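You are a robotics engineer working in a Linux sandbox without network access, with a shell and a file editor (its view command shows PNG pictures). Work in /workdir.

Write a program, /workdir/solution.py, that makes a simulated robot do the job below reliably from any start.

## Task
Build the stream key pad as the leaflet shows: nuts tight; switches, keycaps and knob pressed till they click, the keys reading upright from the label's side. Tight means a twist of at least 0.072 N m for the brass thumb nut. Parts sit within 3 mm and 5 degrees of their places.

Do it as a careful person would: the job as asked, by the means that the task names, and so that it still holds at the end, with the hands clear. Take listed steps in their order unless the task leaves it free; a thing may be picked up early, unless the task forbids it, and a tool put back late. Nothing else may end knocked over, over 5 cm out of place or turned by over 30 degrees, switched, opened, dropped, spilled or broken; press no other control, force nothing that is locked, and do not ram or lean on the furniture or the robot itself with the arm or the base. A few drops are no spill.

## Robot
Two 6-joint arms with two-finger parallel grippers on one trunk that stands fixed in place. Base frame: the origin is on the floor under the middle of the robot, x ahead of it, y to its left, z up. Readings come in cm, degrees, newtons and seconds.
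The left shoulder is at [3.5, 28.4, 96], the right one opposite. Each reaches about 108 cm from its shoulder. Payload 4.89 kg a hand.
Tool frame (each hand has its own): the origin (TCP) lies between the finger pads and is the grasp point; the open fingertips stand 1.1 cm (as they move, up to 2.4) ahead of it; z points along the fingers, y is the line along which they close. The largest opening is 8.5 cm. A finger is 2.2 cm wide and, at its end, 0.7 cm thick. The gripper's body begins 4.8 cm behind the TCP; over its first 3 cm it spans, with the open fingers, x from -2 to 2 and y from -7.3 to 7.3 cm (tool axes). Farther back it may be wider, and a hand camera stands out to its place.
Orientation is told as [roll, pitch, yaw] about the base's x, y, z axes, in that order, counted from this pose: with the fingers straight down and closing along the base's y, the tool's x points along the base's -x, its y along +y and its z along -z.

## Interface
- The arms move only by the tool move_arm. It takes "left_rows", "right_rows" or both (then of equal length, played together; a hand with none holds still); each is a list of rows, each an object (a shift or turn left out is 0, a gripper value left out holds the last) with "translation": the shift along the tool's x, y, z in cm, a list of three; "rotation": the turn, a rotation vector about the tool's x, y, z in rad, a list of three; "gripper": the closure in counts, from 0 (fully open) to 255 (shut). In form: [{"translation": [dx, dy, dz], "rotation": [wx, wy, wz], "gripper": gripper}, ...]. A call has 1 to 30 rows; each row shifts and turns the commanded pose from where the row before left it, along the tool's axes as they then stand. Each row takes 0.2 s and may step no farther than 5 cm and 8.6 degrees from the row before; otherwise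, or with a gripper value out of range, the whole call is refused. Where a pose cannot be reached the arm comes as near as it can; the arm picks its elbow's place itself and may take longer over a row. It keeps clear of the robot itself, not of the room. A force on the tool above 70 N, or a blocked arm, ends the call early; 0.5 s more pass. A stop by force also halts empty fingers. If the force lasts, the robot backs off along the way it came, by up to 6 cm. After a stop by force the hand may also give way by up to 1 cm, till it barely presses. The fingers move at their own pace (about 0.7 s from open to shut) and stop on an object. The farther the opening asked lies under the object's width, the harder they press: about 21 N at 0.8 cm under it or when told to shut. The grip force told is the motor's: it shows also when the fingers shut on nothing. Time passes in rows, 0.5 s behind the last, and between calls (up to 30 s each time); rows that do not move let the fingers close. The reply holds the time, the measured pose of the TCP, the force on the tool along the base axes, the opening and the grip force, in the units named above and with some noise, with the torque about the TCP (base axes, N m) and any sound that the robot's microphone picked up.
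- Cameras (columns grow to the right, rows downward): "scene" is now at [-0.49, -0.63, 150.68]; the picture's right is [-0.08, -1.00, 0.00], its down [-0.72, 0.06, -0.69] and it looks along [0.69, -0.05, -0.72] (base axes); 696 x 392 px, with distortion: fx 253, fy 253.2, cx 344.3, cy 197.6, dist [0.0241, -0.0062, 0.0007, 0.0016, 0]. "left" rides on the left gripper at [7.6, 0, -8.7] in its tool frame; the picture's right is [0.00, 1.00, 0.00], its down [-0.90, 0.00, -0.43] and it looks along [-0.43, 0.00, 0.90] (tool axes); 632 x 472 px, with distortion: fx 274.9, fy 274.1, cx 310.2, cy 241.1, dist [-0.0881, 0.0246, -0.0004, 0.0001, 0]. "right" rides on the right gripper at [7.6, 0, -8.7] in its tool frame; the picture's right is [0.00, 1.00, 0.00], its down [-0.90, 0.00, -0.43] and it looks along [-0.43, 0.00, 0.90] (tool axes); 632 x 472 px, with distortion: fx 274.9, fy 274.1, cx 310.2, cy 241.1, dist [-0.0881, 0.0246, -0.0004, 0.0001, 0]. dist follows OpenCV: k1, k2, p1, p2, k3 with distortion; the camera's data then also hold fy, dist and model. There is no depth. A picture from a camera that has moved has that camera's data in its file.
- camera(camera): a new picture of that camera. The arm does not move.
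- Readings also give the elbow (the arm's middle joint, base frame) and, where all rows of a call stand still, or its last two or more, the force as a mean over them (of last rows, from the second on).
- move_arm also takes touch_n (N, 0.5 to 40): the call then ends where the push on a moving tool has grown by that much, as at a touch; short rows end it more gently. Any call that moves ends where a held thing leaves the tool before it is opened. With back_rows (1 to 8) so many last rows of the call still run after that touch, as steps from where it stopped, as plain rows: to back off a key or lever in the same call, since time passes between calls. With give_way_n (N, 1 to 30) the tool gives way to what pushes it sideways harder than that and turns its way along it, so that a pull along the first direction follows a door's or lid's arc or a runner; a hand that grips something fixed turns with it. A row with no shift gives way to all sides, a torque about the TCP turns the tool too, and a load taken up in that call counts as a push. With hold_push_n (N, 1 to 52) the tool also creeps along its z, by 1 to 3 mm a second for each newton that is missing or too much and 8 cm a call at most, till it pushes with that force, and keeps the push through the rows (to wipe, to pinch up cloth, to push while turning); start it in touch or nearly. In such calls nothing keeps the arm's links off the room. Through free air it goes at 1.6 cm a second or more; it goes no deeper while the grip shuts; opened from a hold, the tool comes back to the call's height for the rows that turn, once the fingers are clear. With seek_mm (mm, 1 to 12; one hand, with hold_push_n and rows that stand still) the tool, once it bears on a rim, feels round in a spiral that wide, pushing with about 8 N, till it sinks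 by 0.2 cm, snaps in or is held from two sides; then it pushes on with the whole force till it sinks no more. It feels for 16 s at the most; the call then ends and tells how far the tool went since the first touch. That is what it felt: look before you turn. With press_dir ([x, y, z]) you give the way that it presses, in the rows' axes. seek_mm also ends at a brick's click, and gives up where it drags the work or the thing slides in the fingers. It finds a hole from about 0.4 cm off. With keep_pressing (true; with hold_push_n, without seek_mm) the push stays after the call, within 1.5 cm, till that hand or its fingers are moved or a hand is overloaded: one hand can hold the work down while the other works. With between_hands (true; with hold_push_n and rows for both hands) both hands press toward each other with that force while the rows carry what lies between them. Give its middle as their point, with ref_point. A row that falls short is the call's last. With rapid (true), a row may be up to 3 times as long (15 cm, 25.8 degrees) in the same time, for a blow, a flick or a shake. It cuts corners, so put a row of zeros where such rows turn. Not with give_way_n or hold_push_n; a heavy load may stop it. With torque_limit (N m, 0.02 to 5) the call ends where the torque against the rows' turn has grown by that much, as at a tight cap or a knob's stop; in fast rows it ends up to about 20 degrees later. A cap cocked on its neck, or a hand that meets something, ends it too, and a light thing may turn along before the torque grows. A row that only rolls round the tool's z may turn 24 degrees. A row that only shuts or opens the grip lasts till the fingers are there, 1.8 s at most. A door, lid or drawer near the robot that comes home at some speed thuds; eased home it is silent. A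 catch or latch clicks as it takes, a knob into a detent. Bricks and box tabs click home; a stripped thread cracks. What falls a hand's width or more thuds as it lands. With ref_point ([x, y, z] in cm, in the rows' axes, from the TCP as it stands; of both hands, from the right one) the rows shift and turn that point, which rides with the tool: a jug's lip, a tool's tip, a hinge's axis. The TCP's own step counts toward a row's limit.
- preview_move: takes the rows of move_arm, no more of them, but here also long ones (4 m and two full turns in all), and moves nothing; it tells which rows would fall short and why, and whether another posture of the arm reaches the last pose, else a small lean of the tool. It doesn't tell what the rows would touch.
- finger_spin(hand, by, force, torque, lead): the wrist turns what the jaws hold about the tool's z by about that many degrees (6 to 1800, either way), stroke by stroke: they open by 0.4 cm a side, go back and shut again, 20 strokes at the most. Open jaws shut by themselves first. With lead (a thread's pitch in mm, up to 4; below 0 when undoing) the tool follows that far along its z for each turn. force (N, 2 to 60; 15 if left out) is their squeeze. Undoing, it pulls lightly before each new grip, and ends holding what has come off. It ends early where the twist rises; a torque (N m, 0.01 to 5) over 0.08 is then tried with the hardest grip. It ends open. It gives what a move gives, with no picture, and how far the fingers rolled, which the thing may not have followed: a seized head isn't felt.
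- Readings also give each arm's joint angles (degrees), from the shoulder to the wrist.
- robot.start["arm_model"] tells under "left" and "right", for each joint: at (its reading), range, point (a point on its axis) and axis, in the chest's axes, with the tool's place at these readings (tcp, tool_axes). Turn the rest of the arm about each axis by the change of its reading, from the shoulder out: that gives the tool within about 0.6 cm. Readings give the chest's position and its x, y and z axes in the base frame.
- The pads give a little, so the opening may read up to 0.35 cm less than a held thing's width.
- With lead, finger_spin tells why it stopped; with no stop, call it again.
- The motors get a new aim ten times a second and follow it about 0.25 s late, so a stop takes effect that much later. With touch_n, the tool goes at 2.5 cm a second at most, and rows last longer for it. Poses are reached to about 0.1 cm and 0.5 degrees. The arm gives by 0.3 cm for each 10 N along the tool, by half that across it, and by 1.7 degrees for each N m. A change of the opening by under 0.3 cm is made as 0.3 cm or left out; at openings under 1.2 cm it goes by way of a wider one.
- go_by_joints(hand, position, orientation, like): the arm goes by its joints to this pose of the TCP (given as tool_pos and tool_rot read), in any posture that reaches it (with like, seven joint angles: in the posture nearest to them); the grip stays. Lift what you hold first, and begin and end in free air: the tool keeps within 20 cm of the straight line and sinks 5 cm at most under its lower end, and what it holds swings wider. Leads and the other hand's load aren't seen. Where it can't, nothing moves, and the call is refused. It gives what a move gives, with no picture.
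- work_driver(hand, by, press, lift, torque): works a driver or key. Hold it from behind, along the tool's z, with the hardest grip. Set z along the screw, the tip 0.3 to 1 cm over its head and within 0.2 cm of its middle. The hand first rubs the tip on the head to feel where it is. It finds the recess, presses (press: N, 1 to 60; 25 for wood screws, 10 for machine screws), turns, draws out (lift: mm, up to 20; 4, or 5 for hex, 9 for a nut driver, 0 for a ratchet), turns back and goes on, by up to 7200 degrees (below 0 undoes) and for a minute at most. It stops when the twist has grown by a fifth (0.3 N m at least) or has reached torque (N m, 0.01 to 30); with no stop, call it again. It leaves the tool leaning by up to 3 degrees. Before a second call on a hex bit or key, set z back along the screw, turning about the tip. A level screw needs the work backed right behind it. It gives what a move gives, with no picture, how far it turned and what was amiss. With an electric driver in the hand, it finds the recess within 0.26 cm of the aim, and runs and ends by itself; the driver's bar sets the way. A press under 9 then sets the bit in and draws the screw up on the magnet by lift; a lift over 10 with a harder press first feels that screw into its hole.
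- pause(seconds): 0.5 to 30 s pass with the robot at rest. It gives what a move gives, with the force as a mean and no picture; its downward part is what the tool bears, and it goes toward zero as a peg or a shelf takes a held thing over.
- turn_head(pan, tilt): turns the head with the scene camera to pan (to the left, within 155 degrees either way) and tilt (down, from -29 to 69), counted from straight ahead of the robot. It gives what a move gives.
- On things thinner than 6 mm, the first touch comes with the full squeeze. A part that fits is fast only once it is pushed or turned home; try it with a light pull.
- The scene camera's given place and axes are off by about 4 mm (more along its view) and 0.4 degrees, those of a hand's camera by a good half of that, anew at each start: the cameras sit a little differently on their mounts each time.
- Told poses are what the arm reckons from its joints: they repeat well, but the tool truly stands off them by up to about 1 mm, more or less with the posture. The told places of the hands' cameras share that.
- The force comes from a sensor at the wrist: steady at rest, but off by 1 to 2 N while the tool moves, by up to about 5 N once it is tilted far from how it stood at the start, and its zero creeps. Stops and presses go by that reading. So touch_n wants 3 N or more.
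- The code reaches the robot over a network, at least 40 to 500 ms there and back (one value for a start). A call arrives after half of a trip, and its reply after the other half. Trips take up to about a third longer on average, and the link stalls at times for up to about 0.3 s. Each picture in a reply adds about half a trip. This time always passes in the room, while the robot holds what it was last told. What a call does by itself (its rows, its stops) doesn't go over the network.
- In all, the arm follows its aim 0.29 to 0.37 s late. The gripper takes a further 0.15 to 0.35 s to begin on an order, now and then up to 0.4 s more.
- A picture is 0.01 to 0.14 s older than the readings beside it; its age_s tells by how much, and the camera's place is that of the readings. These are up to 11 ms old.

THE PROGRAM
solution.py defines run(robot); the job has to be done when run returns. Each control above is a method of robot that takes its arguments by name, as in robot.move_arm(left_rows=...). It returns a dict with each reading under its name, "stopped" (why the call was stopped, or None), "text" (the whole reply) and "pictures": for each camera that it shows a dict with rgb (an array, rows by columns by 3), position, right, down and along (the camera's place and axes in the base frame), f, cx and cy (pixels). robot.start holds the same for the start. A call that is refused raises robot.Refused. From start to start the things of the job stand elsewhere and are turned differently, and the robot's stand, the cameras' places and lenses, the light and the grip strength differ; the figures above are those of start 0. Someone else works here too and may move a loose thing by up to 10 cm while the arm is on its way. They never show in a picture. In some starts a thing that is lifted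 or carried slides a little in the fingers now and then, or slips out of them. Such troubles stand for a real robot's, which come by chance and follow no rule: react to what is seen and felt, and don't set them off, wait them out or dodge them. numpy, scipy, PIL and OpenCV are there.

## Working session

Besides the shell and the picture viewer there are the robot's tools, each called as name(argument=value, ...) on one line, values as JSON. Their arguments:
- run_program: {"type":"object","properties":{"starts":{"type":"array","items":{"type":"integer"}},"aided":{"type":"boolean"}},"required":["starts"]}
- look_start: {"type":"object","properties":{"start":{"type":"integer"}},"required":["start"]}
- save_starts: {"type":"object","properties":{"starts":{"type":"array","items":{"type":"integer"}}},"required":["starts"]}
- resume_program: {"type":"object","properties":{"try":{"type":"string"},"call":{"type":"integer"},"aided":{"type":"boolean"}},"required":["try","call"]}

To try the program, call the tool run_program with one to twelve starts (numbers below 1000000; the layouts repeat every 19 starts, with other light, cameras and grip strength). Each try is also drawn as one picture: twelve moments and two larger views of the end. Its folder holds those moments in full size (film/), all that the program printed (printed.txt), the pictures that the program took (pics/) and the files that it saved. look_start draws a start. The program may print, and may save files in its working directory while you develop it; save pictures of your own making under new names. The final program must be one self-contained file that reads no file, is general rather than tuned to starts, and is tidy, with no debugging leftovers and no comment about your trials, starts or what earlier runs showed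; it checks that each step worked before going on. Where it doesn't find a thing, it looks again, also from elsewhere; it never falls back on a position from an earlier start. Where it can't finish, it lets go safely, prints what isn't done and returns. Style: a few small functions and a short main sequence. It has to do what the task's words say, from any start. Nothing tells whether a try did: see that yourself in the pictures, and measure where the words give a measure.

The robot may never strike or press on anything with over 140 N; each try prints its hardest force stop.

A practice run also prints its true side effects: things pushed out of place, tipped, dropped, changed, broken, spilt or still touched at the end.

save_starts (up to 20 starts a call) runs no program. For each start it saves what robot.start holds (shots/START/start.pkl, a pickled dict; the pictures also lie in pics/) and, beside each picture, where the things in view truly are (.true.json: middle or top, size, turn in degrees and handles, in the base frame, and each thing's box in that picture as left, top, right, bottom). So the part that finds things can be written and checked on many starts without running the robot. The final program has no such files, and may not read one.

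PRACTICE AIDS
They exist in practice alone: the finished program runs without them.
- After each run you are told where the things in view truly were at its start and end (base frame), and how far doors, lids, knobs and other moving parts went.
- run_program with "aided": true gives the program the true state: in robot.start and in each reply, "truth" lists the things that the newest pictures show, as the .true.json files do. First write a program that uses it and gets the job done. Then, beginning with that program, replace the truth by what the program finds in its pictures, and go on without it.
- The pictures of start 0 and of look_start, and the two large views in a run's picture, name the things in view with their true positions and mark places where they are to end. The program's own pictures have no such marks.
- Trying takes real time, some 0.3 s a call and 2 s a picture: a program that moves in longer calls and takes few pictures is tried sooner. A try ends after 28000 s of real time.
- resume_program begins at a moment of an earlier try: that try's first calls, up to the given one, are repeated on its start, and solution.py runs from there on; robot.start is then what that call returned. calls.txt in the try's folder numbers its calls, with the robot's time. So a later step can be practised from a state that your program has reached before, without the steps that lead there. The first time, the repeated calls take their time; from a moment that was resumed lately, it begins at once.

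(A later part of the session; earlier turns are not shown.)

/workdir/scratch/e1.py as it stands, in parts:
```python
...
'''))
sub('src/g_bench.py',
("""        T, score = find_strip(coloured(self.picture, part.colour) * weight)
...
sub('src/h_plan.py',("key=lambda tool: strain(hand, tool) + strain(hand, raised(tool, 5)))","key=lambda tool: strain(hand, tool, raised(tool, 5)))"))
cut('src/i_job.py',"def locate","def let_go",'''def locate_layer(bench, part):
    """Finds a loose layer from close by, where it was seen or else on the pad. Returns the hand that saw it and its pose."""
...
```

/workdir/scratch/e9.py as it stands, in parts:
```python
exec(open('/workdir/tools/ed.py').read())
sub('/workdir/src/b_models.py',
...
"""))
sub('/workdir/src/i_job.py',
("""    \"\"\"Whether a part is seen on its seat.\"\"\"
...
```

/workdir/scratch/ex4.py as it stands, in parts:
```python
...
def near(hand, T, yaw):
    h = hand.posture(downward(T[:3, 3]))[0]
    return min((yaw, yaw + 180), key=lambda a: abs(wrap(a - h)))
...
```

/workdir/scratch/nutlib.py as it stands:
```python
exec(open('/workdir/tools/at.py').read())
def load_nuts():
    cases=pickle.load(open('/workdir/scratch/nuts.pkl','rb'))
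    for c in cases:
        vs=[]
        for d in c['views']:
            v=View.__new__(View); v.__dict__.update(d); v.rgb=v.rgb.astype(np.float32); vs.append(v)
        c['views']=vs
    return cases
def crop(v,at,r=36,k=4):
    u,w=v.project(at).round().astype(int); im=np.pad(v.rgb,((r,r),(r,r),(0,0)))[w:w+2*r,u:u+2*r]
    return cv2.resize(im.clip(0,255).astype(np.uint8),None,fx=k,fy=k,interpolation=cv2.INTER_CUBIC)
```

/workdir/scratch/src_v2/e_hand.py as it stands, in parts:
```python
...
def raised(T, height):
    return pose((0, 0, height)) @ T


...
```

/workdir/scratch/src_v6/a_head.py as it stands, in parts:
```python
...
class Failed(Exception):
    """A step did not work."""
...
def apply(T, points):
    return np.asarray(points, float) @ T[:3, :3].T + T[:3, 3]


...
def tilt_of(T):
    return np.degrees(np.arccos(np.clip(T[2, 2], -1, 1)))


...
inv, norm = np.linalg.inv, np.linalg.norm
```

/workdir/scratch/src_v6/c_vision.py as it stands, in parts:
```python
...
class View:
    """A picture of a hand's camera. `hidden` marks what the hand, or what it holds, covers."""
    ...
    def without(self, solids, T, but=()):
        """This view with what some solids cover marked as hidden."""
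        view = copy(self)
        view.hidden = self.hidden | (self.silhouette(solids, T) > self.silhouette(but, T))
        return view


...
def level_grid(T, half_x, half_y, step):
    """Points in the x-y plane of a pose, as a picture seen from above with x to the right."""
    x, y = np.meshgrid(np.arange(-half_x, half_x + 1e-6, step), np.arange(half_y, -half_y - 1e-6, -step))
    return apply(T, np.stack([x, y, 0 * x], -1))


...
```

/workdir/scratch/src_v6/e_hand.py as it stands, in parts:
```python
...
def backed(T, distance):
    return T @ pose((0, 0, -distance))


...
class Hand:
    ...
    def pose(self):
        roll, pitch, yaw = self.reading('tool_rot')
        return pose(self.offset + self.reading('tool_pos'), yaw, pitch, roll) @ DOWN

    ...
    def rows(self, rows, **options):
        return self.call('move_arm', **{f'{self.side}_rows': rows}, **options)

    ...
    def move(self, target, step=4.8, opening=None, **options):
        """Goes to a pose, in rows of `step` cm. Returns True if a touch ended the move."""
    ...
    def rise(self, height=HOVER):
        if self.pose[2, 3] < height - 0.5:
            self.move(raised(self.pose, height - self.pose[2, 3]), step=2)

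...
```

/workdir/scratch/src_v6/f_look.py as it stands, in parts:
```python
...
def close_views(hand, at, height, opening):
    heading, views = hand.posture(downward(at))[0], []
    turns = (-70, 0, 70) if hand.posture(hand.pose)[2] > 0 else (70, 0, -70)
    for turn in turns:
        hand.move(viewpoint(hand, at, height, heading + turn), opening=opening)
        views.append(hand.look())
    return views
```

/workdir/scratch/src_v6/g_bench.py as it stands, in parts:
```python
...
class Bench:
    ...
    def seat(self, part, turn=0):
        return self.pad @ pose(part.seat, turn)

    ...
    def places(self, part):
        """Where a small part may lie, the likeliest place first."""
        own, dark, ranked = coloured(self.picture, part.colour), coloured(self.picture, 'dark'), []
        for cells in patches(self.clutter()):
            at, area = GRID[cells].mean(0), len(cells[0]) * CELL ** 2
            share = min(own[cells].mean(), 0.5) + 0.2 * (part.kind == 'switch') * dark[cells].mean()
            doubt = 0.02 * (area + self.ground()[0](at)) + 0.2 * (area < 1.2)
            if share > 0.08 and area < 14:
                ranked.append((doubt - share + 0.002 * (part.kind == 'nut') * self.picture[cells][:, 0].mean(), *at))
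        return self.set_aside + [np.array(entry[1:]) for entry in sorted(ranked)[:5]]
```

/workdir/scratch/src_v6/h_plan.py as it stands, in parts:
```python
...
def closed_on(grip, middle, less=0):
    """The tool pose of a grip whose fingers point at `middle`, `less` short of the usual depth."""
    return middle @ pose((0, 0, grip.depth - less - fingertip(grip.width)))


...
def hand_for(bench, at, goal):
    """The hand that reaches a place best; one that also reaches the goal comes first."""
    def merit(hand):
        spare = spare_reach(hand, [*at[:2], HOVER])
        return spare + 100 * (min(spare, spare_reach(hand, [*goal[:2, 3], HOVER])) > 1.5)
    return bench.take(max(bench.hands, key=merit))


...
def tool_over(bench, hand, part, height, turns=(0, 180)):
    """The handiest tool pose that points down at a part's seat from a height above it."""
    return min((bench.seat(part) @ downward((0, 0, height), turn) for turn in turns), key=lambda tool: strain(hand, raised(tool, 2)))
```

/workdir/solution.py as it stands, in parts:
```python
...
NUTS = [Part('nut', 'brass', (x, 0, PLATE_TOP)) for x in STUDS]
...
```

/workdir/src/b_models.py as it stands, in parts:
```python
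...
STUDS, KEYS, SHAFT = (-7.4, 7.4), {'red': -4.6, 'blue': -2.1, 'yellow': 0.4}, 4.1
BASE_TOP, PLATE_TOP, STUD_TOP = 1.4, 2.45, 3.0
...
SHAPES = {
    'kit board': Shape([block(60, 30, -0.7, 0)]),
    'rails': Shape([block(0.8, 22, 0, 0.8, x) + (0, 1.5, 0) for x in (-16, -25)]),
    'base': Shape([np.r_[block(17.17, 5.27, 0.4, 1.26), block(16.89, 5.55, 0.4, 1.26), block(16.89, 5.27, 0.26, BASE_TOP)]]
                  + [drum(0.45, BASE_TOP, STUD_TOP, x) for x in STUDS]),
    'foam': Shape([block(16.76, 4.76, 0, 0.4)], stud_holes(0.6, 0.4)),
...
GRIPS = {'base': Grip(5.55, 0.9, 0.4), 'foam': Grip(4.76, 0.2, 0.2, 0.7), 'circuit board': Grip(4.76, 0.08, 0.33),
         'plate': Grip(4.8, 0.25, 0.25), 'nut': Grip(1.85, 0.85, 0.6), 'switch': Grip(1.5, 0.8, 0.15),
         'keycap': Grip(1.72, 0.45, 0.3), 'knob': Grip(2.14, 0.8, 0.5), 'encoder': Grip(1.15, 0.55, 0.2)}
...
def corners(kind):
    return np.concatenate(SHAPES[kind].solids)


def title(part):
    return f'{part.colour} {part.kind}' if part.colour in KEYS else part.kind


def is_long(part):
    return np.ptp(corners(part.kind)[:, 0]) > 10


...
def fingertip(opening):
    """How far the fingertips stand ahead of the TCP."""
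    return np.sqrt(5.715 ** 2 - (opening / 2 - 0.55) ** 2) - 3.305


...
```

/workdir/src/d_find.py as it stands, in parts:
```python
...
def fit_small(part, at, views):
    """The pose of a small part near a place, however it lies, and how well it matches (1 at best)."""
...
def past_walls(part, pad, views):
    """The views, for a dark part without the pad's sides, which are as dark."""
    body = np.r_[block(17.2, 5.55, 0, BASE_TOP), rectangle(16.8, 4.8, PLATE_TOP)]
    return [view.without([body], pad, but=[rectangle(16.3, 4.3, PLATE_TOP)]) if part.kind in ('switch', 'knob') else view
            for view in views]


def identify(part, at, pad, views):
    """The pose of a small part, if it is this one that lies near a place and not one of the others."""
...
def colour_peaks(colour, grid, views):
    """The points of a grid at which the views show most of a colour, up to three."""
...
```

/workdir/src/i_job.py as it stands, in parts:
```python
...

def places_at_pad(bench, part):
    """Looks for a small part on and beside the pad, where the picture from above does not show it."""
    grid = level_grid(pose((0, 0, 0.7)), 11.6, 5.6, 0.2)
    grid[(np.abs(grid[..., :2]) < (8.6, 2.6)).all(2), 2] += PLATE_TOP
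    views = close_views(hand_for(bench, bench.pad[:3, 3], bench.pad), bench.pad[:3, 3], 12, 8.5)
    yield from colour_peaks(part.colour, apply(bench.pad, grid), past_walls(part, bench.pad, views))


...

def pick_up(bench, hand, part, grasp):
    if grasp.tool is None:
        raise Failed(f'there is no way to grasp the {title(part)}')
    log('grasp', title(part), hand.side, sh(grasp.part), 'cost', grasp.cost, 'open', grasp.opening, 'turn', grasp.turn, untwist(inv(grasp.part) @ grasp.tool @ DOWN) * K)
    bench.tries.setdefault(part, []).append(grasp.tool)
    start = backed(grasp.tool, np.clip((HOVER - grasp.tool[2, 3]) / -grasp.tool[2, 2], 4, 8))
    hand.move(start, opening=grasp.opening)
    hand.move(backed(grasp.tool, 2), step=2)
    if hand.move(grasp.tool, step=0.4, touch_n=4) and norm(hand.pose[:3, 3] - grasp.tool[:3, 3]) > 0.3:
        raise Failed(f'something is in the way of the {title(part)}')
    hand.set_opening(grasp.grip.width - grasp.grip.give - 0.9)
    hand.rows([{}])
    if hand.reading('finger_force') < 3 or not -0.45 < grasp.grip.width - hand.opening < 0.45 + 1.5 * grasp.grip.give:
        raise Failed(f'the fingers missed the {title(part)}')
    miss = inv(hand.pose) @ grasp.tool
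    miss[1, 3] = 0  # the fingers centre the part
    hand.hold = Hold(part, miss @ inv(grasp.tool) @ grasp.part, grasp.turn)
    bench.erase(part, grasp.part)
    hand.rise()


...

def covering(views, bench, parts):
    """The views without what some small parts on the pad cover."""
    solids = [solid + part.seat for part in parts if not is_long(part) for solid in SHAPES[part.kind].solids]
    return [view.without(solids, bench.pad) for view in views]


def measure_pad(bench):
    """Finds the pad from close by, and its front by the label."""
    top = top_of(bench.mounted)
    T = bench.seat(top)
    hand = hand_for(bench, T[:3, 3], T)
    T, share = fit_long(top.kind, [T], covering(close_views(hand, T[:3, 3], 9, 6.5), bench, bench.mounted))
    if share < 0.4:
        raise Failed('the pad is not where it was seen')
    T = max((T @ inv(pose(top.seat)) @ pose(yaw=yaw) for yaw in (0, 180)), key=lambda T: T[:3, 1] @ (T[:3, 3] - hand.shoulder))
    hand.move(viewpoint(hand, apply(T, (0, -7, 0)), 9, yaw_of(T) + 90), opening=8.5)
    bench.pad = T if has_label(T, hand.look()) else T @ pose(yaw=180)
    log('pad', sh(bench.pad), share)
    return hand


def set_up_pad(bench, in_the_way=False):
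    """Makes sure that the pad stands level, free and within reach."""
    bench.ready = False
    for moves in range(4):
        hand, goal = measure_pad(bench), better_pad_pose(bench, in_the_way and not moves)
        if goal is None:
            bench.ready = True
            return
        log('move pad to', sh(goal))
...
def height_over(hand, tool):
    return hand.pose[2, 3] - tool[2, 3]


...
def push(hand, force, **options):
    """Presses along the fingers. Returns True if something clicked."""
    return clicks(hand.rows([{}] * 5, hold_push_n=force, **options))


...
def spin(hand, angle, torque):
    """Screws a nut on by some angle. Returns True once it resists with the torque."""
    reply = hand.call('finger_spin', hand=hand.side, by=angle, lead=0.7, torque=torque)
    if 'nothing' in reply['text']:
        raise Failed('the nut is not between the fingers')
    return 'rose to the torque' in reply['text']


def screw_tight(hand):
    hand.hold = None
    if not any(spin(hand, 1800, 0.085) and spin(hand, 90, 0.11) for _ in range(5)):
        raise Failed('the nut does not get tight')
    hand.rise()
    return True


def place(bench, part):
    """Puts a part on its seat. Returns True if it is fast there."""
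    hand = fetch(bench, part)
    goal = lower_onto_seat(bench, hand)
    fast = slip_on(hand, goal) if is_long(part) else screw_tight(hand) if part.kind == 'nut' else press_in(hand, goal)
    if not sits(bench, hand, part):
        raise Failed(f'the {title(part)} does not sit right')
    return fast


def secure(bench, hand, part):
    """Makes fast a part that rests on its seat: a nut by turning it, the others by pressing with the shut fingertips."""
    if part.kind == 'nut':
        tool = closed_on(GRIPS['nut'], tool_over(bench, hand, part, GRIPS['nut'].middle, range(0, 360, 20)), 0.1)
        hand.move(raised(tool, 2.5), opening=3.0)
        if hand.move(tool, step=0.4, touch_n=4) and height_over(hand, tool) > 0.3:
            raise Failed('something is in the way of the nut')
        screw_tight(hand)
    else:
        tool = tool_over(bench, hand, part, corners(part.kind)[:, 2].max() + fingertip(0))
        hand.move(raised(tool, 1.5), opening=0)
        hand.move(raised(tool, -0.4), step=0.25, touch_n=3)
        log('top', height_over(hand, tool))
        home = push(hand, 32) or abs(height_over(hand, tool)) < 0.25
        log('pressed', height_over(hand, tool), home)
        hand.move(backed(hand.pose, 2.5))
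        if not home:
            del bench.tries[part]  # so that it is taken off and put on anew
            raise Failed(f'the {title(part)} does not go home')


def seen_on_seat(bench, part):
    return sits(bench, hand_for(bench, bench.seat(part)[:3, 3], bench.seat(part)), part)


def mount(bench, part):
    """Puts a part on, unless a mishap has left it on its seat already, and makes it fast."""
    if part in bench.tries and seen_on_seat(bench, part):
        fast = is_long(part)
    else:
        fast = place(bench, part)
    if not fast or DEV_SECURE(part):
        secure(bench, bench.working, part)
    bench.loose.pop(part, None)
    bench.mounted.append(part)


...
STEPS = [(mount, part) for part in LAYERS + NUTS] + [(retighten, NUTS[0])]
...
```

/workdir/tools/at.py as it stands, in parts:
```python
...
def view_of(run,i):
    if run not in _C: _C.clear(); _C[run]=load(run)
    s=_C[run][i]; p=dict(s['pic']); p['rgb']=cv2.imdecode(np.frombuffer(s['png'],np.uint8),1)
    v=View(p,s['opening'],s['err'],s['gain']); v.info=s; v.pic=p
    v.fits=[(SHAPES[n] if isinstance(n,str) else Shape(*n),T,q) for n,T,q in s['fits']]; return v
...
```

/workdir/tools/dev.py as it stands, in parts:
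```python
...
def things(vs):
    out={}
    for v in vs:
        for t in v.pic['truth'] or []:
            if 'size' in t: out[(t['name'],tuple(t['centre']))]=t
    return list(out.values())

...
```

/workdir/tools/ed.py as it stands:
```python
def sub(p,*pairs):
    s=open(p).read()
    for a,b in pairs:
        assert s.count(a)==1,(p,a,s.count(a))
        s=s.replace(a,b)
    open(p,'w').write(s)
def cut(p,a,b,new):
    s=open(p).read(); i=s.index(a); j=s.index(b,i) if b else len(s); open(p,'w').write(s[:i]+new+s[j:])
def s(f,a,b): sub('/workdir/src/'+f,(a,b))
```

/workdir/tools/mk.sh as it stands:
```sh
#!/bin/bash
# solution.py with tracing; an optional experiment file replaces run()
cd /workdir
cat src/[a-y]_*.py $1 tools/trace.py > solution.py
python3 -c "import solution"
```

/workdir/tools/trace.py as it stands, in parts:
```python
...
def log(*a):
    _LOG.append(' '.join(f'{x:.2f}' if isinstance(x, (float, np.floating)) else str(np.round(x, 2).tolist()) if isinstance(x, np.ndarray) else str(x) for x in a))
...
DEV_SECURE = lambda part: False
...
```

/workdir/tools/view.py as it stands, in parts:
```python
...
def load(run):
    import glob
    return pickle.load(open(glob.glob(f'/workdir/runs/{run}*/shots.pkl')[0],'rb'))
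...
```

```bash
cd /workdir && cat > scratch/t84.py <<'E'
exec(open('/workdir/tools/at.py').read())
ALL=[p for f,p in STEPS if f is mount]
cases=[]
for d in sorted(glob.glob('/workdir/runs/024_start*')):
    run=d.split('/')[-1]; last=None; ST={s['step']:s for s in pickle.load(open(d+'/states.pkl','rb'))}; seen=set()
    for n,l in enumerate(open(d+'/log.txt')):
        m=re.match(r'  #\d+ shot (\d+)',l)
        if m: last=int(m[1])
        m=re.match(r'STEP (\d+)',l)
        if m:
            step=int(m[1]); part=ALL[step]
            if step in ST: pad=pickle.loads(ST[step]['state'])[0]['pad']
        m=re.match(r'place \[(.*)\] (found|no)',l)
        if m:
            at=np.array(eval(m[1])); loc=apply(inv(pad),at)
            key=(step,*np.round(at[:2]/1.0))
            if abs(loc[0])>12 or abs(loc[1])>6 or key in seen: continue
            seen.add(key)
            vs=[view_of(run,k) for k in (last-2,last-1,last)]
            tr=[t for t in things(vs) if part.kind in t['name'] and (part.colour not in KEYS or part.colour in t['name'])]
            tr=min(tr,key=lambda t:norm(t['centre'][:2]-at[:2])) if tr else None
            for v in vs: v.info=None; v.pic=None; v.fits=None
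            cases.append(dict(run=run,line=n+1,last=last,at=at,step=step,pad=pad,old=m[2],views=[{**v.__dict__,'rgb':v.rgb.astype(np.float16)} for v in vs],truth=tr))
            print(len(cases)-1,run[-3:],n+1,title(part),loc.round(1),m[2],tr and (round(norm(tr['centre'][:2]-at[:2]),1),tr['tilt']),flush=True)
pickle.dump(cases,open('/workdir/scratch/near.pkl','wb'))
E
python3 scratch/t84.py
```

```text
0 126 392 nut [-7.5 -1.5  3.3] found (np.float64(0.0), 0)
1 126 456 nut [-7.4  0.   3.1] found (np.float64(0.1), 0)
2 126 471 nut [-9.8  1.4  0.7] found (np.float64(0.2), 180)
3 126 589 nut [7.1 2.1 3.1] found (np.float64(0.2), 180)
4 126 1054 nut [7.  0.2 3. ] found (np.float64(0.3), 180)
5 127 375 nut [ 7.5 -4.9  0.3] found (np.float64(0.8), 0)
6 127 478 red switch [-5.6  5.5  0.3] no (np.float64(13.9), 147)
7 127 505 red switch [-5.6  5.6  0.7] no (np.float64(14.0), 147)
8 127 761 blue switch [-2.1 -0.8  3.2] found (np.float64(0.1), 0)
9 127 877 yellow switch [ 1.2 -4.9  0.3] found (np.float64(0.6), 100)
10 127 943 red keycap [-5.4  5.5  0.4] found (np.float64(0.2), 0)
11 127 1005 red keycap [-4.3 -0.1  3.3] no (np.float64(3.8), 98)
12 127 1013 red keycap [-4.7 -4.1  0.9] found (np.float64(0.2), 98)
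13 127 1187 yellow keycap [0.2 4.7 0.3] found (np.float64(0.1), 0)
14 127 1321 knob [2.9 0.2 3.3] found (np.float64(0.6), 90)
15 128 369 nut [ 4.  -1.4  3.2] found (np.float64(0.1), 0)
16 128 635 blue switch [-0.4  4.8  0.5] found (np.float64(0.4), 100)
17 128 881 yellow switch [ 0.5 -4.   0.7] no (np.float64(0.0), 0)
18 128 890 yellow switch [ 7.3 -0.   3.1] no (np.float64(7.9), 0)
19 128 899 yellow switch [-7.3  0.2  3.1] no (np.float64(8.9), 0)
20 128 993 yellow switch [ 7.2 -0.   3.2] no (np.float64(7.9), 0)
21 128 2040 blue keycap [-2.2 -0.   3.2] found (np.float64(1.9), 0)
22 128 2543 blue keycap [-2.1  1.   3.2] found (np.float64(0.9), 0)
23 128 2676 blue keycap [-2.3  2.   3.2] found (np.float64(0.2), 0)
24 129 265 nut [-8.5 -4.8  0.4] found (np.float64(0.4), 0)
25 129 509 red switch [-5.2  5.1  0.4] found (np.float64(0.6), 0)
26 129 632 blue switch [-1.9  5.1  0.3] found (np.float64(0.5), 140)
27 129 966 red keycap [-4.3 -0.1  3.2] no (np.float64(4.6), 98)
28 129 976 red keycap [-7.   3.7  0.8] found (np.float64(0.0), 98)
29 129 1417 knob [3.3 3.7 0.6] found (np.float64(0.6), 90)
30 130 267 nut [-7.6  4.8  0.5] found (np.float64(0.8), 180)
31 130 436 nut [-6.9  0.   3.2] found (np.float64(0.2), 180)
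32 131 380 nut [2.5 5.5 0.5] no (np.float64(9.5), 0)
33 131 401 nut [-6.2  1.9  3.2] found (np.float64(0.2), 0)
34 131 455 nut [2.2 5.6 0.5] no (np.float64(11.2), 0)
35 131 476 nut [-7.4  0.2  3.1] found (np.float64(0.2), 0)
36 131 493 nut [-9.2 -0.2  0.7] found (np.float64(1.7), 0)
37 131 508 nut [-11.6   0.8   0.7] found (np.float64(0.8), 90)
38 131 588 nut [7.2 4.9 0.5] found (np.float64(0.5), 180)
39 131 689 nut [10.6  0.4  0.5] found (np.float64(0.2), 0)
40 131 933 red switch [-2.9  3.5  0.7] found (np.float64(0.3), 100)
41 131 1224 red keycap [-4.1  5.8  0.5] found (np.float64(0.1), 0)
42 131 1320 blue keycap [-3.8  5.3  0.5] found (np.float64(0.4), 180)
43 131 1476 yellow keycap [0.5 0.  3.2] no (np.float64(3.8), 0)
44 131 1485 yellow keycap [-7.3  0.   3.2] no (np.float64(8.5), 0)
45 131 1494 yellow keycap [7.5 0.1 3.2] no (np.float64(8.1), 0)
46 131 2113 yellow keycap [ 0.5 -4.6  0.5] found (np.float64(0.8), 0)
47 132 295 nut [-7.  -5.1  0.4] found (np.float64(0.4), 0)
48 133 377 nut [2.6 5.9 0.4] found (np.float64(0.3), 180)
```

```bash
cd /workdir && cat >> scratch/nutlib.py <<'E'
ALL=[p for f,p in STEPS if f is mount]
def load_near():
    cases=pickle.load(open('/workdir/scratch/near.pkl','rb'))
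    for c in cases:
        vs=[]
        for d in c['views']:
            v=View.__new__(View); v.__dict__.update(d); v.rgb=v.rgb.astype(np.float32); vs.append(v)
        c['views']=vs; c['part']=ALL[c['step']]; c['mounted']=ALL[:c['step']]
    return cases
E
cat > scratch/t85.py <<'E'
exec(open('/workdir/scratch/nutlib.py').read())
C=load_near(); rows=[]
for pair in ((21,22),(23,17),(3,4),(11,27),(36,31)):
    rows.append(np.hstack([crop(v,C[i]['at'],60,2) for i in pair for v in C[i]['views']]))
cv2.imwrite('/workdir/scratch/a.png',np.vstack(rows)[...,::-1])
print(C[21]['truth'],C[22]['truth'],C[23]['truth'])
E
python3 scratch/t85.py
```

```text
{'name': 'blue pad keycap', 'centre': [72.1, 11.7, 75.6], 'size': [1.8, 1.8, 1.0], 'yaw': -44.0, 'tilt': 0, 'foot_top_z': [75.1, 76.1]} {'name': 'blue pad keycap', 'centre': [72.1, 11.7, 75.6], 'size': [1.8, 1.8, 1.0], 'yaw': -46.0, 'tilt': 0, 'foot_top_z': [75.1, 76.1]} {'name': 'blue pad keycap', 'centre': [72.1, 11.7, 75.6], 'size': [1.8, 1.8, 1.0], 'yaw': -46.0, 'tilt': 0, 'foot_top_z': [75.1, 76.1]}
```

View /workdir/scratch/a.png

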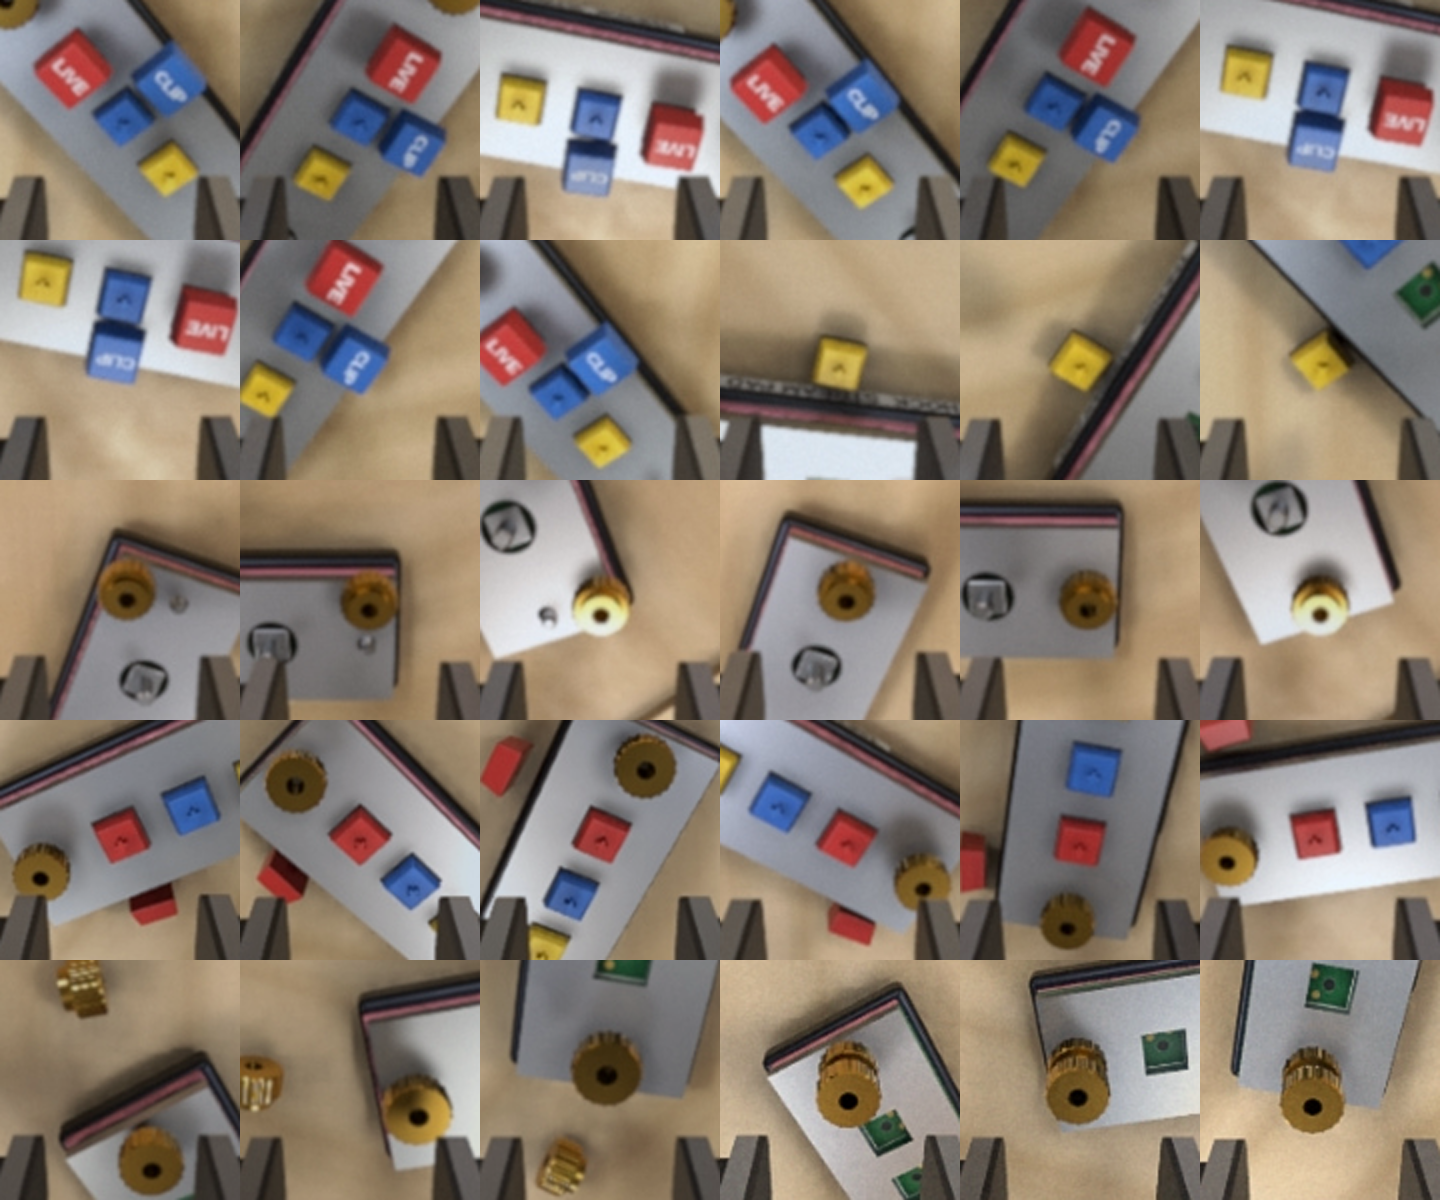

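```bash
cd /workdir && cat > scratch/t86.py <<'E'
exec(open('/workdir/scratch/nutlib.py').read())
C=load_near()
class B: pass
for i,c in enumerate(C):
    if i%2!=int(sys.argv[1]) or i in (6,7,32,34): continue
    b=B(); b.pad=c['pad']; part=c['part']; tr=c['truth']
    at=c['at'] if i not in (21,22) else np.array(tr['centre'])+(0.3,-0.3,0.2)
    out=[]
    for ms in (c['mounted'],):
        t=time.time(); vs=covering(c['views'],b,ms)
        T=identify(part,at,b.pad,vs)
        if T is None: out.append('None'); continue
        q=fit_small(part,at,past_walls(part,b.pad,vs))[1]
        e=norm(apply(T,(0,0,0.47*corners(part.kind)[:,2].max()))-tr['centre'])
        out.append('tilt %.0f/%d err %.2f q %.2f %s'%(tilt_of(T),tr['tilt'],e,q,'BAD' if e>0.45 or abs(tilt_of(T)-tr['tilt'])>15 else ''))
    print(i,c['run'][-3:],title(part),'old',c['old'],'dist %.1f'%norm(at[:2]-tr['centre'][:2]),out,flush=True)
E
(python3 scratch/t86.py 0 > scratch/o0.txt & python3 scratch/t86.py 1 > scratch/o1.txt; wait); cat scratch/o0.txt scratch/o1.txt | sort -n
```

```text
0 126 nut old found dist 0.0 ['tilt 0/0 err 0.16 q 0.88 ']
1 126 nut old found dist 0.1 ['tilt 178/0 err 3.30 q 0.79 BAD']
2 126 nut old found dist 0.2 ['tilt 178/180 err 0.28 q 0.83 ']
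3 126 nut old found dist 0.2 ['tilt 180/180 err 0.08 q 0.68 ']
4 126 nut old found dist 0.3 ['tilt 180/180 err 0.02 q 0.70 ']
5 127 nut old found dist 0.8 ['tilt 0/0 err 0.20 q 0.88 ']
8 127 blue switch old found dist 0.1 ['tilt 0/0 err 0.17 q 0.82 ']
9 127 yellow switch old found dist 0.6 ['tilt 103/100 err 0.28 q 0.77 ']
10 127 red keycap old found dist 0.2 ['tilt 0/0 err 0.21 q 1.00 ']
11 127 red keycap old no dist 3.8 ['tilt 83/98 err 0.34 q 0.75 ']
12 127 red keycap old found dist 0.2 ['tilt 98/98 err 0.28 q 0.82 ']
13 127 yellow keycap old found dist 0.1 ['tilt 0/0 err 0.18 q 1.00 ']
14 127 knob old found dist 0.6 ['tilt 100/90 err 0.34 q 0.79 ']
15 128 nut old found dist 0.1 ['tilt 0/0 err 0.22 q 0.75 ']
16 128 blue switch old found dist 0.4 ['tilt 101/100 err 0.13 q 0.70 ']
17 128 yellow switch old no dist 0.0 ['tilt 0/0 err 0.21 q 0.75 ']
18 128 yellow switch old no dist 7.9 ['None']
19 128 yellow switch old no dist 8.9 ['None']
20 128 yellow switch old no dist 7.9 ['None']
21 128 blue keycap old found dist 0.4 ['tilt 0/0 err 0.14 q 0.87 ']
22 128 blue keycap old found dist 0.4 ['tilt 0/0 err 0.14 q 0.92 ']
23 128 blue keycap old found dist 0.2 ['tilt 0/0 err 0.17 q 0.91 ']
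24 129 nut old found dist 0.4 ['tilt 0/0 err 0.14 q 0.78 ']
25 129 red switch old found dist 0.6 ['tilt 0/0 err 0.12 q 0.80 ']
26 129 blue switch old found dist 0.5 ['tilt 143/140 err 0.10 q 0.75 ']
27 129 red keycap old no dist 4.6 ['None']
28 129 red keycap old found dist 0.0 ['tilt 99/98 err 0.21 q 0.88 ']
29 129 knob old found dist 0.6 ['tilt 92/90 err 0.21 q 0.79 ']
30 130 nut old found dist 0.8 ['tilt 179/180 err 0.25 q 0.86 ']
31 130 nut old found dist 0.2 ['tilt 0/180 err 1.20 q 0.83 BAD']
33 131 nut old found dist 0.2 ['tilt 0/0 err 0.13 q 0.81 ']
35 131 nut old found dist 0.2 ['None']
36 131 nut old found dist 1.7 ['tilt 91/0 err 5.49 q 0.78 BAD']
37 131 nut old found dist 0.8 ['tilt 91/90 err 0.31 q 0.78 ']
38 131 nut old found dist 0.5 ['tilt 180/180 err 0.05 q 0.77 ']
39 131 nut old found dist 0.2 ['tilt 0/0 err 0.16 q 0.83 ']
40 131 red switch old found dist 0.3 ['tilt 103/100 err 0.10 q 0.78 ']
41 131 red keycap old found dist 0.1 ['tilt 0/0 err 0.15 q 0.89 ']
42 131 blue keycap old found dist 0.4 ['tilt 173/180 err 0.06 q 0.84 ']
43 131 yellow keycap old no dist 3.8 ['None']
44 131 yellow keycap old no dist 8.5 ['None']
45 131 yellow keycap old no dist 8.1 ['None']
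46 131 yellow keycap old found dist 0.8 ['tilt 0/0 err 0.16 q 0.86 ']
47 132 nut old found dist 0.4 ['tilt 0/0 err 0.13 q 0.86 ']
48 133 nut old found dist 0.3 ['tilt 180/180 err 0.13 q 0.85 ']
```

```bash
cd /workdir && cat > scratch/e2.py <<'E'
exec(open('/workdir/tools/ed.py').read())
cut('/workdir/src/i_job.py','def places_at_pad','def pick_up','''def covering(views, bench, parts):
    """The views without what some small parts on the pad cover."""
    solids = [solid + part.seat for part in parts if not is_long(part) for solid in SHAPES[part.kind].solids]
    return [view.without(solids, bench.pad) for view in views]


def places_at_pad(bench, part):
    """Looks for a small part on and beside the pad, where the picture from above does not show it."""
    grid = level_grid(pose((0, 0, 0.7)), 11.6, 5.6, 0.2)
    grid[(np.abs(grid[..., :2]) < (8.6, 2.6)).all(2), 2] += PLATE_TOP
    views = close_views(hand_for(bench, bench.pad[:3, 3], bench.pad), bench.pad[:3, 3], 12, 8.5)
    views = past_walls(part, bench.pad, covering(views, bench, bench.mounted))
    yield from colour_peaks(part.colour, apply(bench.pad, grid), views)


def locate_small(bench, part):
    """Finds a loose small part from close by, one that was lost first at the pad. Returns the hand that saw it and its pose."""
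    fixed = [bench.seat(other)[:3, 3] for other in bench.mounted if other.kind == part.kind]
    places = bench.places(part), places_at_pad(bench, part)
    for at in chain(bench.set_aside, *(places[::-1] if part in bench.homes else places)):
        hand = hand_for(bench, at, bench.seat(part))
        T = identify(part, at, bench.pad, covering(close_views(hand, at, 7.3, 3.6), bench, bench.mounted))
        log('place', at, 'found' if T is not None else 'no')
        if T is not None and all(norm(T[:3, 3] - seat) > 1 for seat in fixed):
            return hand, T
    raise Failed(f'the {title(part)} is not where it was seen')


''')
s('i_job.py','''def covering(views, bench, parts):
    """The views without what some small parts on the pad cover."""
    solids = [solid + part.seat for part in parts if not is_long(part) for solid in SHAPES[part.kind].solids]
    return [view.without(solids, bench.pad) for view in views]


def measure_pad''','def measure_pad')
s('g_bench.py','return self.set_aside + [np.array','return [np.array')
cut('/workdir/src/i_job.py','def screw_tight','def place(','''def screw_tight(hand):
    """Returns True if the nut between the fingers has got tight."""
    hand.hold = None
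    tight = any(spin(hand, 1800, 0.085) and spin(hand, 90, 0.11) for _ in range(4))
    hand.rise()
    return tight


''')
cut('/workdir/src/i_job.py','def secure','def seen_on_seat','''def tighten(bench, hand, part):
    """Turns a nut that rests on its stud. Returns True if it has got tight."""
    tool = closed_on(GRIPS['nut'], tool_over(bench, hand, part, GRIPS['nut'].middle, range(0, 360, 20)), 0.1)
    hand.move(raised(tool, 2.5), opening=3.0)
    if hand.move(tool, step=0.4, touch_n=4) and height_over(hand, tool) > 0.3:
        raise Failed('something is in the way of the nut')
    return screw_tight(hand)


def press_home(bench, hand, part):
    """Presses with the shut fingertips on a part that rests on its seat. Returns True if it is home."""
    tool = tool_over(bench, hand, part, corners(part.kind)[:, 2].max() + fingertip(0))
    hand.move(raised(tool, 1.5), opening=0)
    hand.move(raised(tool, -0.4), step=0.25, touch_n=3)
    log('top', height_over(hand, tool))
    home = push(hand, 32) or abs(height_over(hand, tool)) < 0.25
    log('pressed', height_over(hand, tool), home)
    hand.move(backed(hand.pose, 2.5))
    return home


def secure(bench, part):
    if not (tighten if part.kind == 'nut' else press_home)(bench, bench.working, part):
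        bench.tries.pop(part, None)  # so that it is taken off and put on anew
        raise Failed(f'the {title(part)} does not get fast')


''')
sub('/workdir/src/i_job.py',('''DEV_SECURE(part):
        secure(bench, bench.working, part)''','''DEV_SECURE(part):
        secure(bench, part)'''),('''stud')
    secure(bench, bench.working, part)''','''stud')
    secure(bench, part)'''))
E
python3 scratch/e2.py; cat src/e_hand.py | sed -n 1,126p; grep -h "finger_spin\|'by'" runs/021_start11[4-9]/log.txt | cut -c1-250 | head -24
```

```text
# ---------------------------------------------------------------- moving a hand

def downward(at, yaw=0.0, lean=0.0):
    """A tool pose with the camera looking towards `yaw`; a positive lean swings the fingers that way."""
    return pose(at, yaw, -lean) @ DOWN


def backed(T, distance):
    return T @ pose((0, 0, -distance))


def swing_and_yaw(T):
    """Splits a tool's orientation into the lean of its fingers (a rotation vector) and a turn about the vertical."""
    axis = np.cross([0, 0, -1], T[:3, 2])
    swing = axis * np.arctan2(norm(axis), -T[2, 2]) / (norm(axis) + 1e-12)
    return swing, yaw_of(twist(np.r_[0, 0, 0, -swing]) @ T @ DOWN)


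class Hand:
    """One arm. Its poses are told in the frame in which its own calibrated camera sees the table."""

    def __init__(self, robot, side):
        self.robot, self.side, self.reply = robot, side, robot.start
        self.inward = 1 if side == 'right' else -1
        self.shoulder = np.array([6.0, -42.0 * self.inward, 96.0])
        self.mount_error, self.gain, self.offset = np.eye(4), np.ones(3), np.zeros(3)
        self.calibrated = False
        self.lag = np.eye(4)  # from the measured pose to the commanded one
        self.hold = None

    def reading(self, name):
        return self.reply[f'{self.side}_{name}']

    @property
    def pose(self):
        roll, pitch, yaw = self.reading('tool_rot')
        return pose(self.offset + self.reading('tool_pos'), yaw, pitch, roll) @ DOWN

    @property
    def opening(self):
        return self.reading('gripper_width')

    def posture(self, T):
        """For a tool pose: the arm's heading, its spare reach, the last joint's angle and the wrist's height."""
        wrist = T[:3, 3] - 24.2 * T[:3, 2] - self.shoulder
        heading = np.arctan2(wrist[1], wrist[0]) - self.inward * np.arcsin(min(1, 13.4 / norm(wrist[:2])))
        ahead = np.array([np.cos(heading), np.sin(heading), 0])
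        link = np.cross(T[:3, 2], [-ahead[1], ahead[0], 0])
        link /= norm(link)
        end = wrist - 10 * link
        roll = np.degrees(np.arctan2(link @ T[:3, 1], -link @ T[:3, 0]))
        return np.degrees(heading), 81.7 - np.hypot(end @ ahead, end[2]), roll, min(end[2], wrist[2]) + self.shoulder[2]

    def reaches(self, T, spare=0.7):
        _, slack, roll, height = self.posture(T)
        return slack > spare and abs(roll) < 166 and height > 80.5

    def path(self, start, end, step):
        """Poses from start to end; the hand turns the way round that its last joint allows."""
        ends = []
        for T in (start, end):
            swing, yaw = swing_and_yaw(T)
            heading = self.posture(T)[0]
            ends.append(np.r_[T[:3, 3], swing, heading + wrap(yaw - heading)])
        d = ends[1] - ends[0]
        count = int(max(norm(d[:3]) / step, np.hypot(np.degrees(norm(d[3:6])), d[6]) / 7.6)) + 1
        return [twist(a) @ downward((0, 0, 0), a[6]) for a in np.linspace(*ends, count + 1)[1:]]

    def call(self, name, **arguments):
        try:
            self.reply, self.lag = getattr(self.robot, name)(**arguments), np.eye(4)
        except self.robot.Refused as refusal:
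            raise Failed(f'the robot refused {name}: {refusal}') from refusal
        if self.hold and self.reading('finger_force') < 1:
            part, self.hold = self.hold.part, None
            raise Failed(f'the {title(part)} has slipped out of the fingers')
        return self.reply

    def rows(self, rows, **options):
        return self.call('move_arm', **{f'{self.side}_rows': rows}, **options)

    def play(self, target, step, opening, options):
        poses = [self.pose @ self.lag]
        poses += self.path(poses[0], target, step)
        steps = [untwist(inv(a) @ b) for a, b in zip(poses, poses[1:])]
        rows = [{'translation': d[:3].tolist(), 'rotation': d[3:].tolist()} for d in steps] + [{}]
        if opening is not None and not self.hold:
            rows[0]['gripper'] = counts(opening)
        for chunk in np.array_split(rows, (len(rows) + 29) // 30):
            if self.rows(list(chunk), **options)['stopped']:
                return self.reply['stopped']

    def move(self, target, step=4.8, opening=None, **options):
        """Goes to a pose, in rows of `step` cm. Returns True if a touch ended the move."""
        for _ in range(3):
            stop = self.play(target, step, opening, options)
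            miss = untwist(inv(self.pose) @ target)
            if stop and 'held thing' not in stop:
                if 'touch_n' in options:
                    return True
                raise Failed(f'the {self.side} arm stopped: {stop}')
            if not stop and norm(miss[:3]) < 0.35 and norm(miss[3:]) < 0.04:
                self.lag = twist(0.6 * miss)
                return False
        raise Failed(f'the {self.side} arm fell short')

    def rise(self, height=HOVER):
        if self.pose[2, 3] < height - 0.5:
            self.move(raised(self.pose, height - self.pose[2, 3]), step=2)

    def set_opening(self, opening):
        lag = self.lag
        self.rows([{'gripper': counts(opening)}])
        self.lag = lag

    def look(self):
        picture = self.robot.camera(camera=self.side)['pictures'][self.side]
        view = View(picture, self.opening, self.mount_error, self.gain)
        self.offset = view.tool[:3, 3] - self.reading('tool_pos')
        return view


def counts(opening):
    return int(np.clip(round(255 * (1 - opening / 8.5)), 0, 255))
  #192 380.3 r finger_spin{'by': 1800,'lead': 0.7,'torque': 0.085} [64.36,-1.96,78.08] [0.0,-0.1,-130.2] F[-0.8,0.4,-0.5] Tz0.0 w2.84 0.0 fingers rolled: 1050.0 / strokes: 7
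  #193 441.2 r finger_spin{'by': 1800,'lead': 0.7,'torque': 0.085} [64.39,-2.09,77.87] [-0.3,-0.3,-130.4] F[-0.1,0.1,-0.4] Tz-0.01 w2.84 0.0 fingers rolled: 900.0 / strokes: 6
  #194 475.1 r finger_spin{'by': 1800,'lead': 0.7,'torque': 0.085} [64.39,-1.98,77.84] [-0.2,0.3,18.5] F[-0.4,-0.2,-0.5] Tz-0.01 w2.84 0.0 fingers rolled: 203.0 / strokes: 4 / stopped: the twist at the wrist rose to the torque asked for
  #195 487.2 r finger_spin{'by': 90,'lead': 0.7,'torque': 0.11} [64.39,-1.98,77.84] [-0.2,0.3,12.6] F[1.1,0.5,-0.8] Tz0.0 w2.84 0.0 fingers rolled: 1.0 / strokes: 2 / stopped: the twist at the wrist rose to the torque asked for
  #239 620.0 r finger_spin{'by': 1800,'lead': 0.7,'torque': 0.085} [79.15,-2.07,78.03] [-0.8,-0.2,-130.0] F[0.7,0.4,-0.4] Tz0.0 w2.92 0.1 fingers rolled: 1050.0 / strokes: 7
  #240 681.1 r finger_spin{'by': 1800,'lead': 0.7,'torque': 0.085} [79.09,-2.08,77.76] [-0.4,0.4,-130.6] F[-0.4,0.2,-0.1] Tz0.01 w2.88 0.0 fingers rolled: 900.0 / strokes: 6
  #241 716.3 r finger_spin{'by': 1800,'lead': 0.7,'torque': 0.085} [79.09,-2.04,77.72] [0.4,0.0,33.9] F[-0.4,0.1,0.3] Tz0.0 w2.88 0.1 fingers rolled: 228.0 / strokes: 4 / stopped: the twist at the wrist rose to the torque asked for
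  #242 728.4 r finger_spin{'by': 90,'lead': 0.7,'torque': 0.11} [79.09,-2.02,77.73] [0.3,0.0,26.9] F[-0.4,0.2,0.1] Tz0.0 w2.84 0.1 fingers rolled: 1.0 / strokes: 2 / stopped: the twist at the wrist rose to the torque asked for
  #254 755.0 r finger_spin{'by': 1800,'lead': 0.7,'torque': 0.085} [64.28,-2.06,77.86] [0.0,-0.1,10.5] F[0.2,0.0,0.1] Tz0.01 w2.84 0.1 fingers rolled: 9.0 / strokes: 2 / stopped: the twist at the wrist rose to the torque asked for
  #255 767.5 r finger_spin{'by': 90,'lead': 0.7,'torque': 0.11} [64.27,-2.06,77.86] [0.0,0.0,8.1] F[-0.3,0.1,0.3] Tz0.02 w2.84 0.0 fingers rolled: 1.0 / strokes: 2 / stopped: the twist at the wrist rose to the torque asked for
  #191 386.9 r finger_spin{'by': 1800,'lead': 0.7,'torque': 0.085} [70.41,10.66,77.95] [-0.3,0.0,-125.9] F[-0.2,-1.0,0.0] Tz0.02 w2.85 0.0 fingers rolled: 1060.0 / strokes: 7
  #192 448.7 r finger_spin{'by': 1800,'lead': 0.7,'torque': 0.085} [70.33,10.63,77.74] [0.5,0.4,-125.6] F[0.1,-0.5,0.6] Tz0.01 w2.85 0.0 fingers rolled: 900.0 / strokes: 6
  #193 482.9 r finger_spin{'by': 1800,'lead': 0.7,'torque': 0.085} [70.33,10.65,77.78] [-0.1,-0.2,30.7] F[0.3,-0.8,0.4] Tz-0.01 w2.85 0.0 fingers rolled: 182.0 / strokes: 4 / stopped: the twist at the wrist rose to the torque asked for
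  #194 496.4 r finger_spin{'by': 90,'lead': 0.7,'torque': 0.11} [70.34,10.66,77.79] [0.0,-0.2,16.7] F[-0.3,-0.6,0.1] Tz0.0 w2.85 0.1 fingers rolled: 1.0 / strokes: 2 / stopped: the twist at the wrist rose to the torque asked for
  #188 411.9 r finger_spin{'by': 1800,'lead': 0.7,'torque': 0.085} [66.72,-3.52,78.01] [0.1,-0.1,-130.3] F[0.2,0.2,-0.3] Tz0.0 w2.88 0.1 fingers rolled: 1050.0 / strokes: 7
  #189 473.6 r finger_spin{'by': 1800,'lead': 0.7,'torque': 0.085} [66.69,-3.57,77.88] [0.0,-0.5,-130.6] F[0.4,0.4,-0.3] Tz-0.01 w2.88 0.0 fingers rolled: 900.0 / strokes: 6
  #190 508.1 r finger_spin{'by': 1800,'lead': 0.7,'torque': 0.085} [66.74,-3.48,77.88] [-0.1,0.4,51.6] F[0.6,0.3,0.5] Tz0.01 w2.88 0.0 fingers rolled: 234.0 / strokes: 4 / stopped: the twist at the wrist rose to the torque asked for
  #191 520.7 r finger_spin{'by': 90,'lead': 0.7,'torque': 0.11} [66.74,-3.47,77.88] [-0.3,0.5,44.4] F[0.6,0.5,0.2] Tz0.0 w2.85 0.1 fingers rolled: 1.0 / strokes: 2 / stopped: the twist at the wrist rose to the torque asked for
  #239 687.4 l finger_spin{'by': 1800,'lead': 0.7,'torque': 0.085} [74.24,9.24,78.04] [0.4,-0.1,-169.6] F[-0.1,-0.6,0.0] Tz0.0 w2.85 0.0 fingers rolled: 1050.0 / strokes: 7
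  #240 749.7 l finger_spin{'by': 1800,'lead': 0.7,'torque': 0.085} [74.32,9.24,77.91] [-0.3,-0.3,-170.0] F[-0.2,-0.5,-0.4] Tz0.0 w2.85 0.0 fingers rolled: 900.0 / strokes: 6
  #241 793.9 l finger_spin{'by': 1800,'lead': 0.7,'torque': 0.085} [74.36,9.26,77.87] [0.0,0.6,-6.2] F[-0.7,-0.2,0.3] Tz-0.01 w2.85 0.1 fingers rolled: 362.0 / strokes: 5 / stopped: the twist at the wrist rose to the torque asked for
  #242 806.4 l finger_spin{'by': 90,'lead': 0.7,'torque': 0.11} [74.36,9.25,77.87] [-0.1,0.6,-18.3] F[-0.5,-0.3,0.0] Tz-0.01 w2.85 0.0 fingers rolled: 1.0 / strokes: 2 / stopped: the twist at the wrist rose to the torque asked for
  #256 843.8 r finger_spin{'by': 1800,'lead': 0.7,'torque': 0.085} [66.76,-3.58,77.96] [-0.2,-0.1,9.9] F[0.4,0.4,0.4] Tz0.01 w2.85 0.0 fingers rolled: 1.0 / strokes: 2 / stopped: the twist at the wrist rose to the torque asked for
  #257 856.4 r finger_spin{'by': 90,'lead': 0.7,'torque': 0.11} [66.76,-3.58,77.96] [-0.2,-0.1,9.2] F[0.5,0.2,0.0] Tz0.02 w2.85 0.1 fingers rolled: 1.0 / strokes: 2 / stopped: the twist at the wrist rose to the torque asked for
```

```bash
cd /workdir && for s in 126 130 132 133; do echo == $s; grep -n -B1 -A3 "DROP nut" runs/024_start$s/log.txt | cut -c1-120 | tail -5; done; cat > scratch/prep.py <<'E'

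def prepare(bench):
    bench.homes[NUTS[1]] = bench.pad
E
python3 tools/resume0.py 024_start132 4 4 scratch/prep.py; tail -22 solution.py | head -5 | cut -c1-100
```

```text
== 126
500-  #390 953.5 r  [80.58,2.25,80.25] [0.1,0.1,30.8] F[-0.3,-0.4,0.2] Tz0.01 w1.88 28.5 
501:DROP nut [1.2, 1.54, -0.0, -0.0, 0.3, -0.13]
502-  #391 954.9 r  [80.59,2.22,80.26] [0.1,0.1,30.8] F[-0.3,-0.4,0.5] Tz0.01 w2.88 0.0 
503-TROUBLE Failed('drop')
504-  #392 957.4 r  [62.91,-10.12,95.96] [0.0,0.2,0.0] F[-0.6,0.1,-0.1] Tz0.01 w8.51 0.0 
== 130
214-  #178 285.1 r  [78.18,-7.36,80.14] [-0.3,-0.2,17.8] F[-0.2,-0.1,-0.3] Tz0.01 w1.79 32.2 
215:DROP nut [2.67, -0.41, 0.06, 0.5, -0.3, -0.12]
216-  #179 286.3 r  [78.15,-7.37,80.2] [-0.2,-0.2,17.8] F[-0.3,0.3,-0.1] Tz0.03 w2.83 0.1 
217-TROUBLE Failed('drop')
218-  #180 288.2 r  [63.07,-9.93,95.85] [-0.3,-0.1,-0.1] F[-0.2,0.1,-0.4] Tz0.0 w8.52 0.0 
== 132
371-  #291 666.4 r  [76.6,-7.29,80.19] [0.2,0.2,10.7] F[-0.1,-0.3,-0.4] Tz0.02 w1.85 17.0 
372:DROP nut [-1.04, -0.12, 0.0, -0.2, -0.2, 0.02]
373-  #292 667.9 r  [76.58,-7.35,80.17] [0.2,0.2,10.7] F[-0.5,-0.1,-0.2] Tz0.02 w2.88 0.1 
374-TROUBLE Failed('drop')
375-  #293 670.0 r  [63.15,-10.29,95.87] [0.2,0.0,0.0] F[0.0,0.1,-0.4] Tz0.01 w8.53 0.0 
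== 133
331-  #275 655.4 l  [72.62,4.51,80.0] [-0.2,0.2,-10.1] F[0.1,0.0,0.4] Tz0.01 w1.88 34.7 
332:DROP nut [7.7, 1.65, 0.27, 0.22, 0.17, -14.68]
333-  #276 656.9 l  [72.61,4.5,80.01] [-0.2,0.2,-10.1] F[0.3,0.0,0.9] Tz0.0 w2.88 0.2 
334-TROUBLE Failed('drop')
335-  #277 659.1 l  [63.03,9.75,95.86] [0.0,0.0,0.1] F[0.4,-0.1,-0.7] Tz0.01 w8.51 0.2 
DEV_SECURE = lambda part: False
_STATES = []
_persist = persist
def persist(bench, step, part):
    if bench.picture is not None:
```

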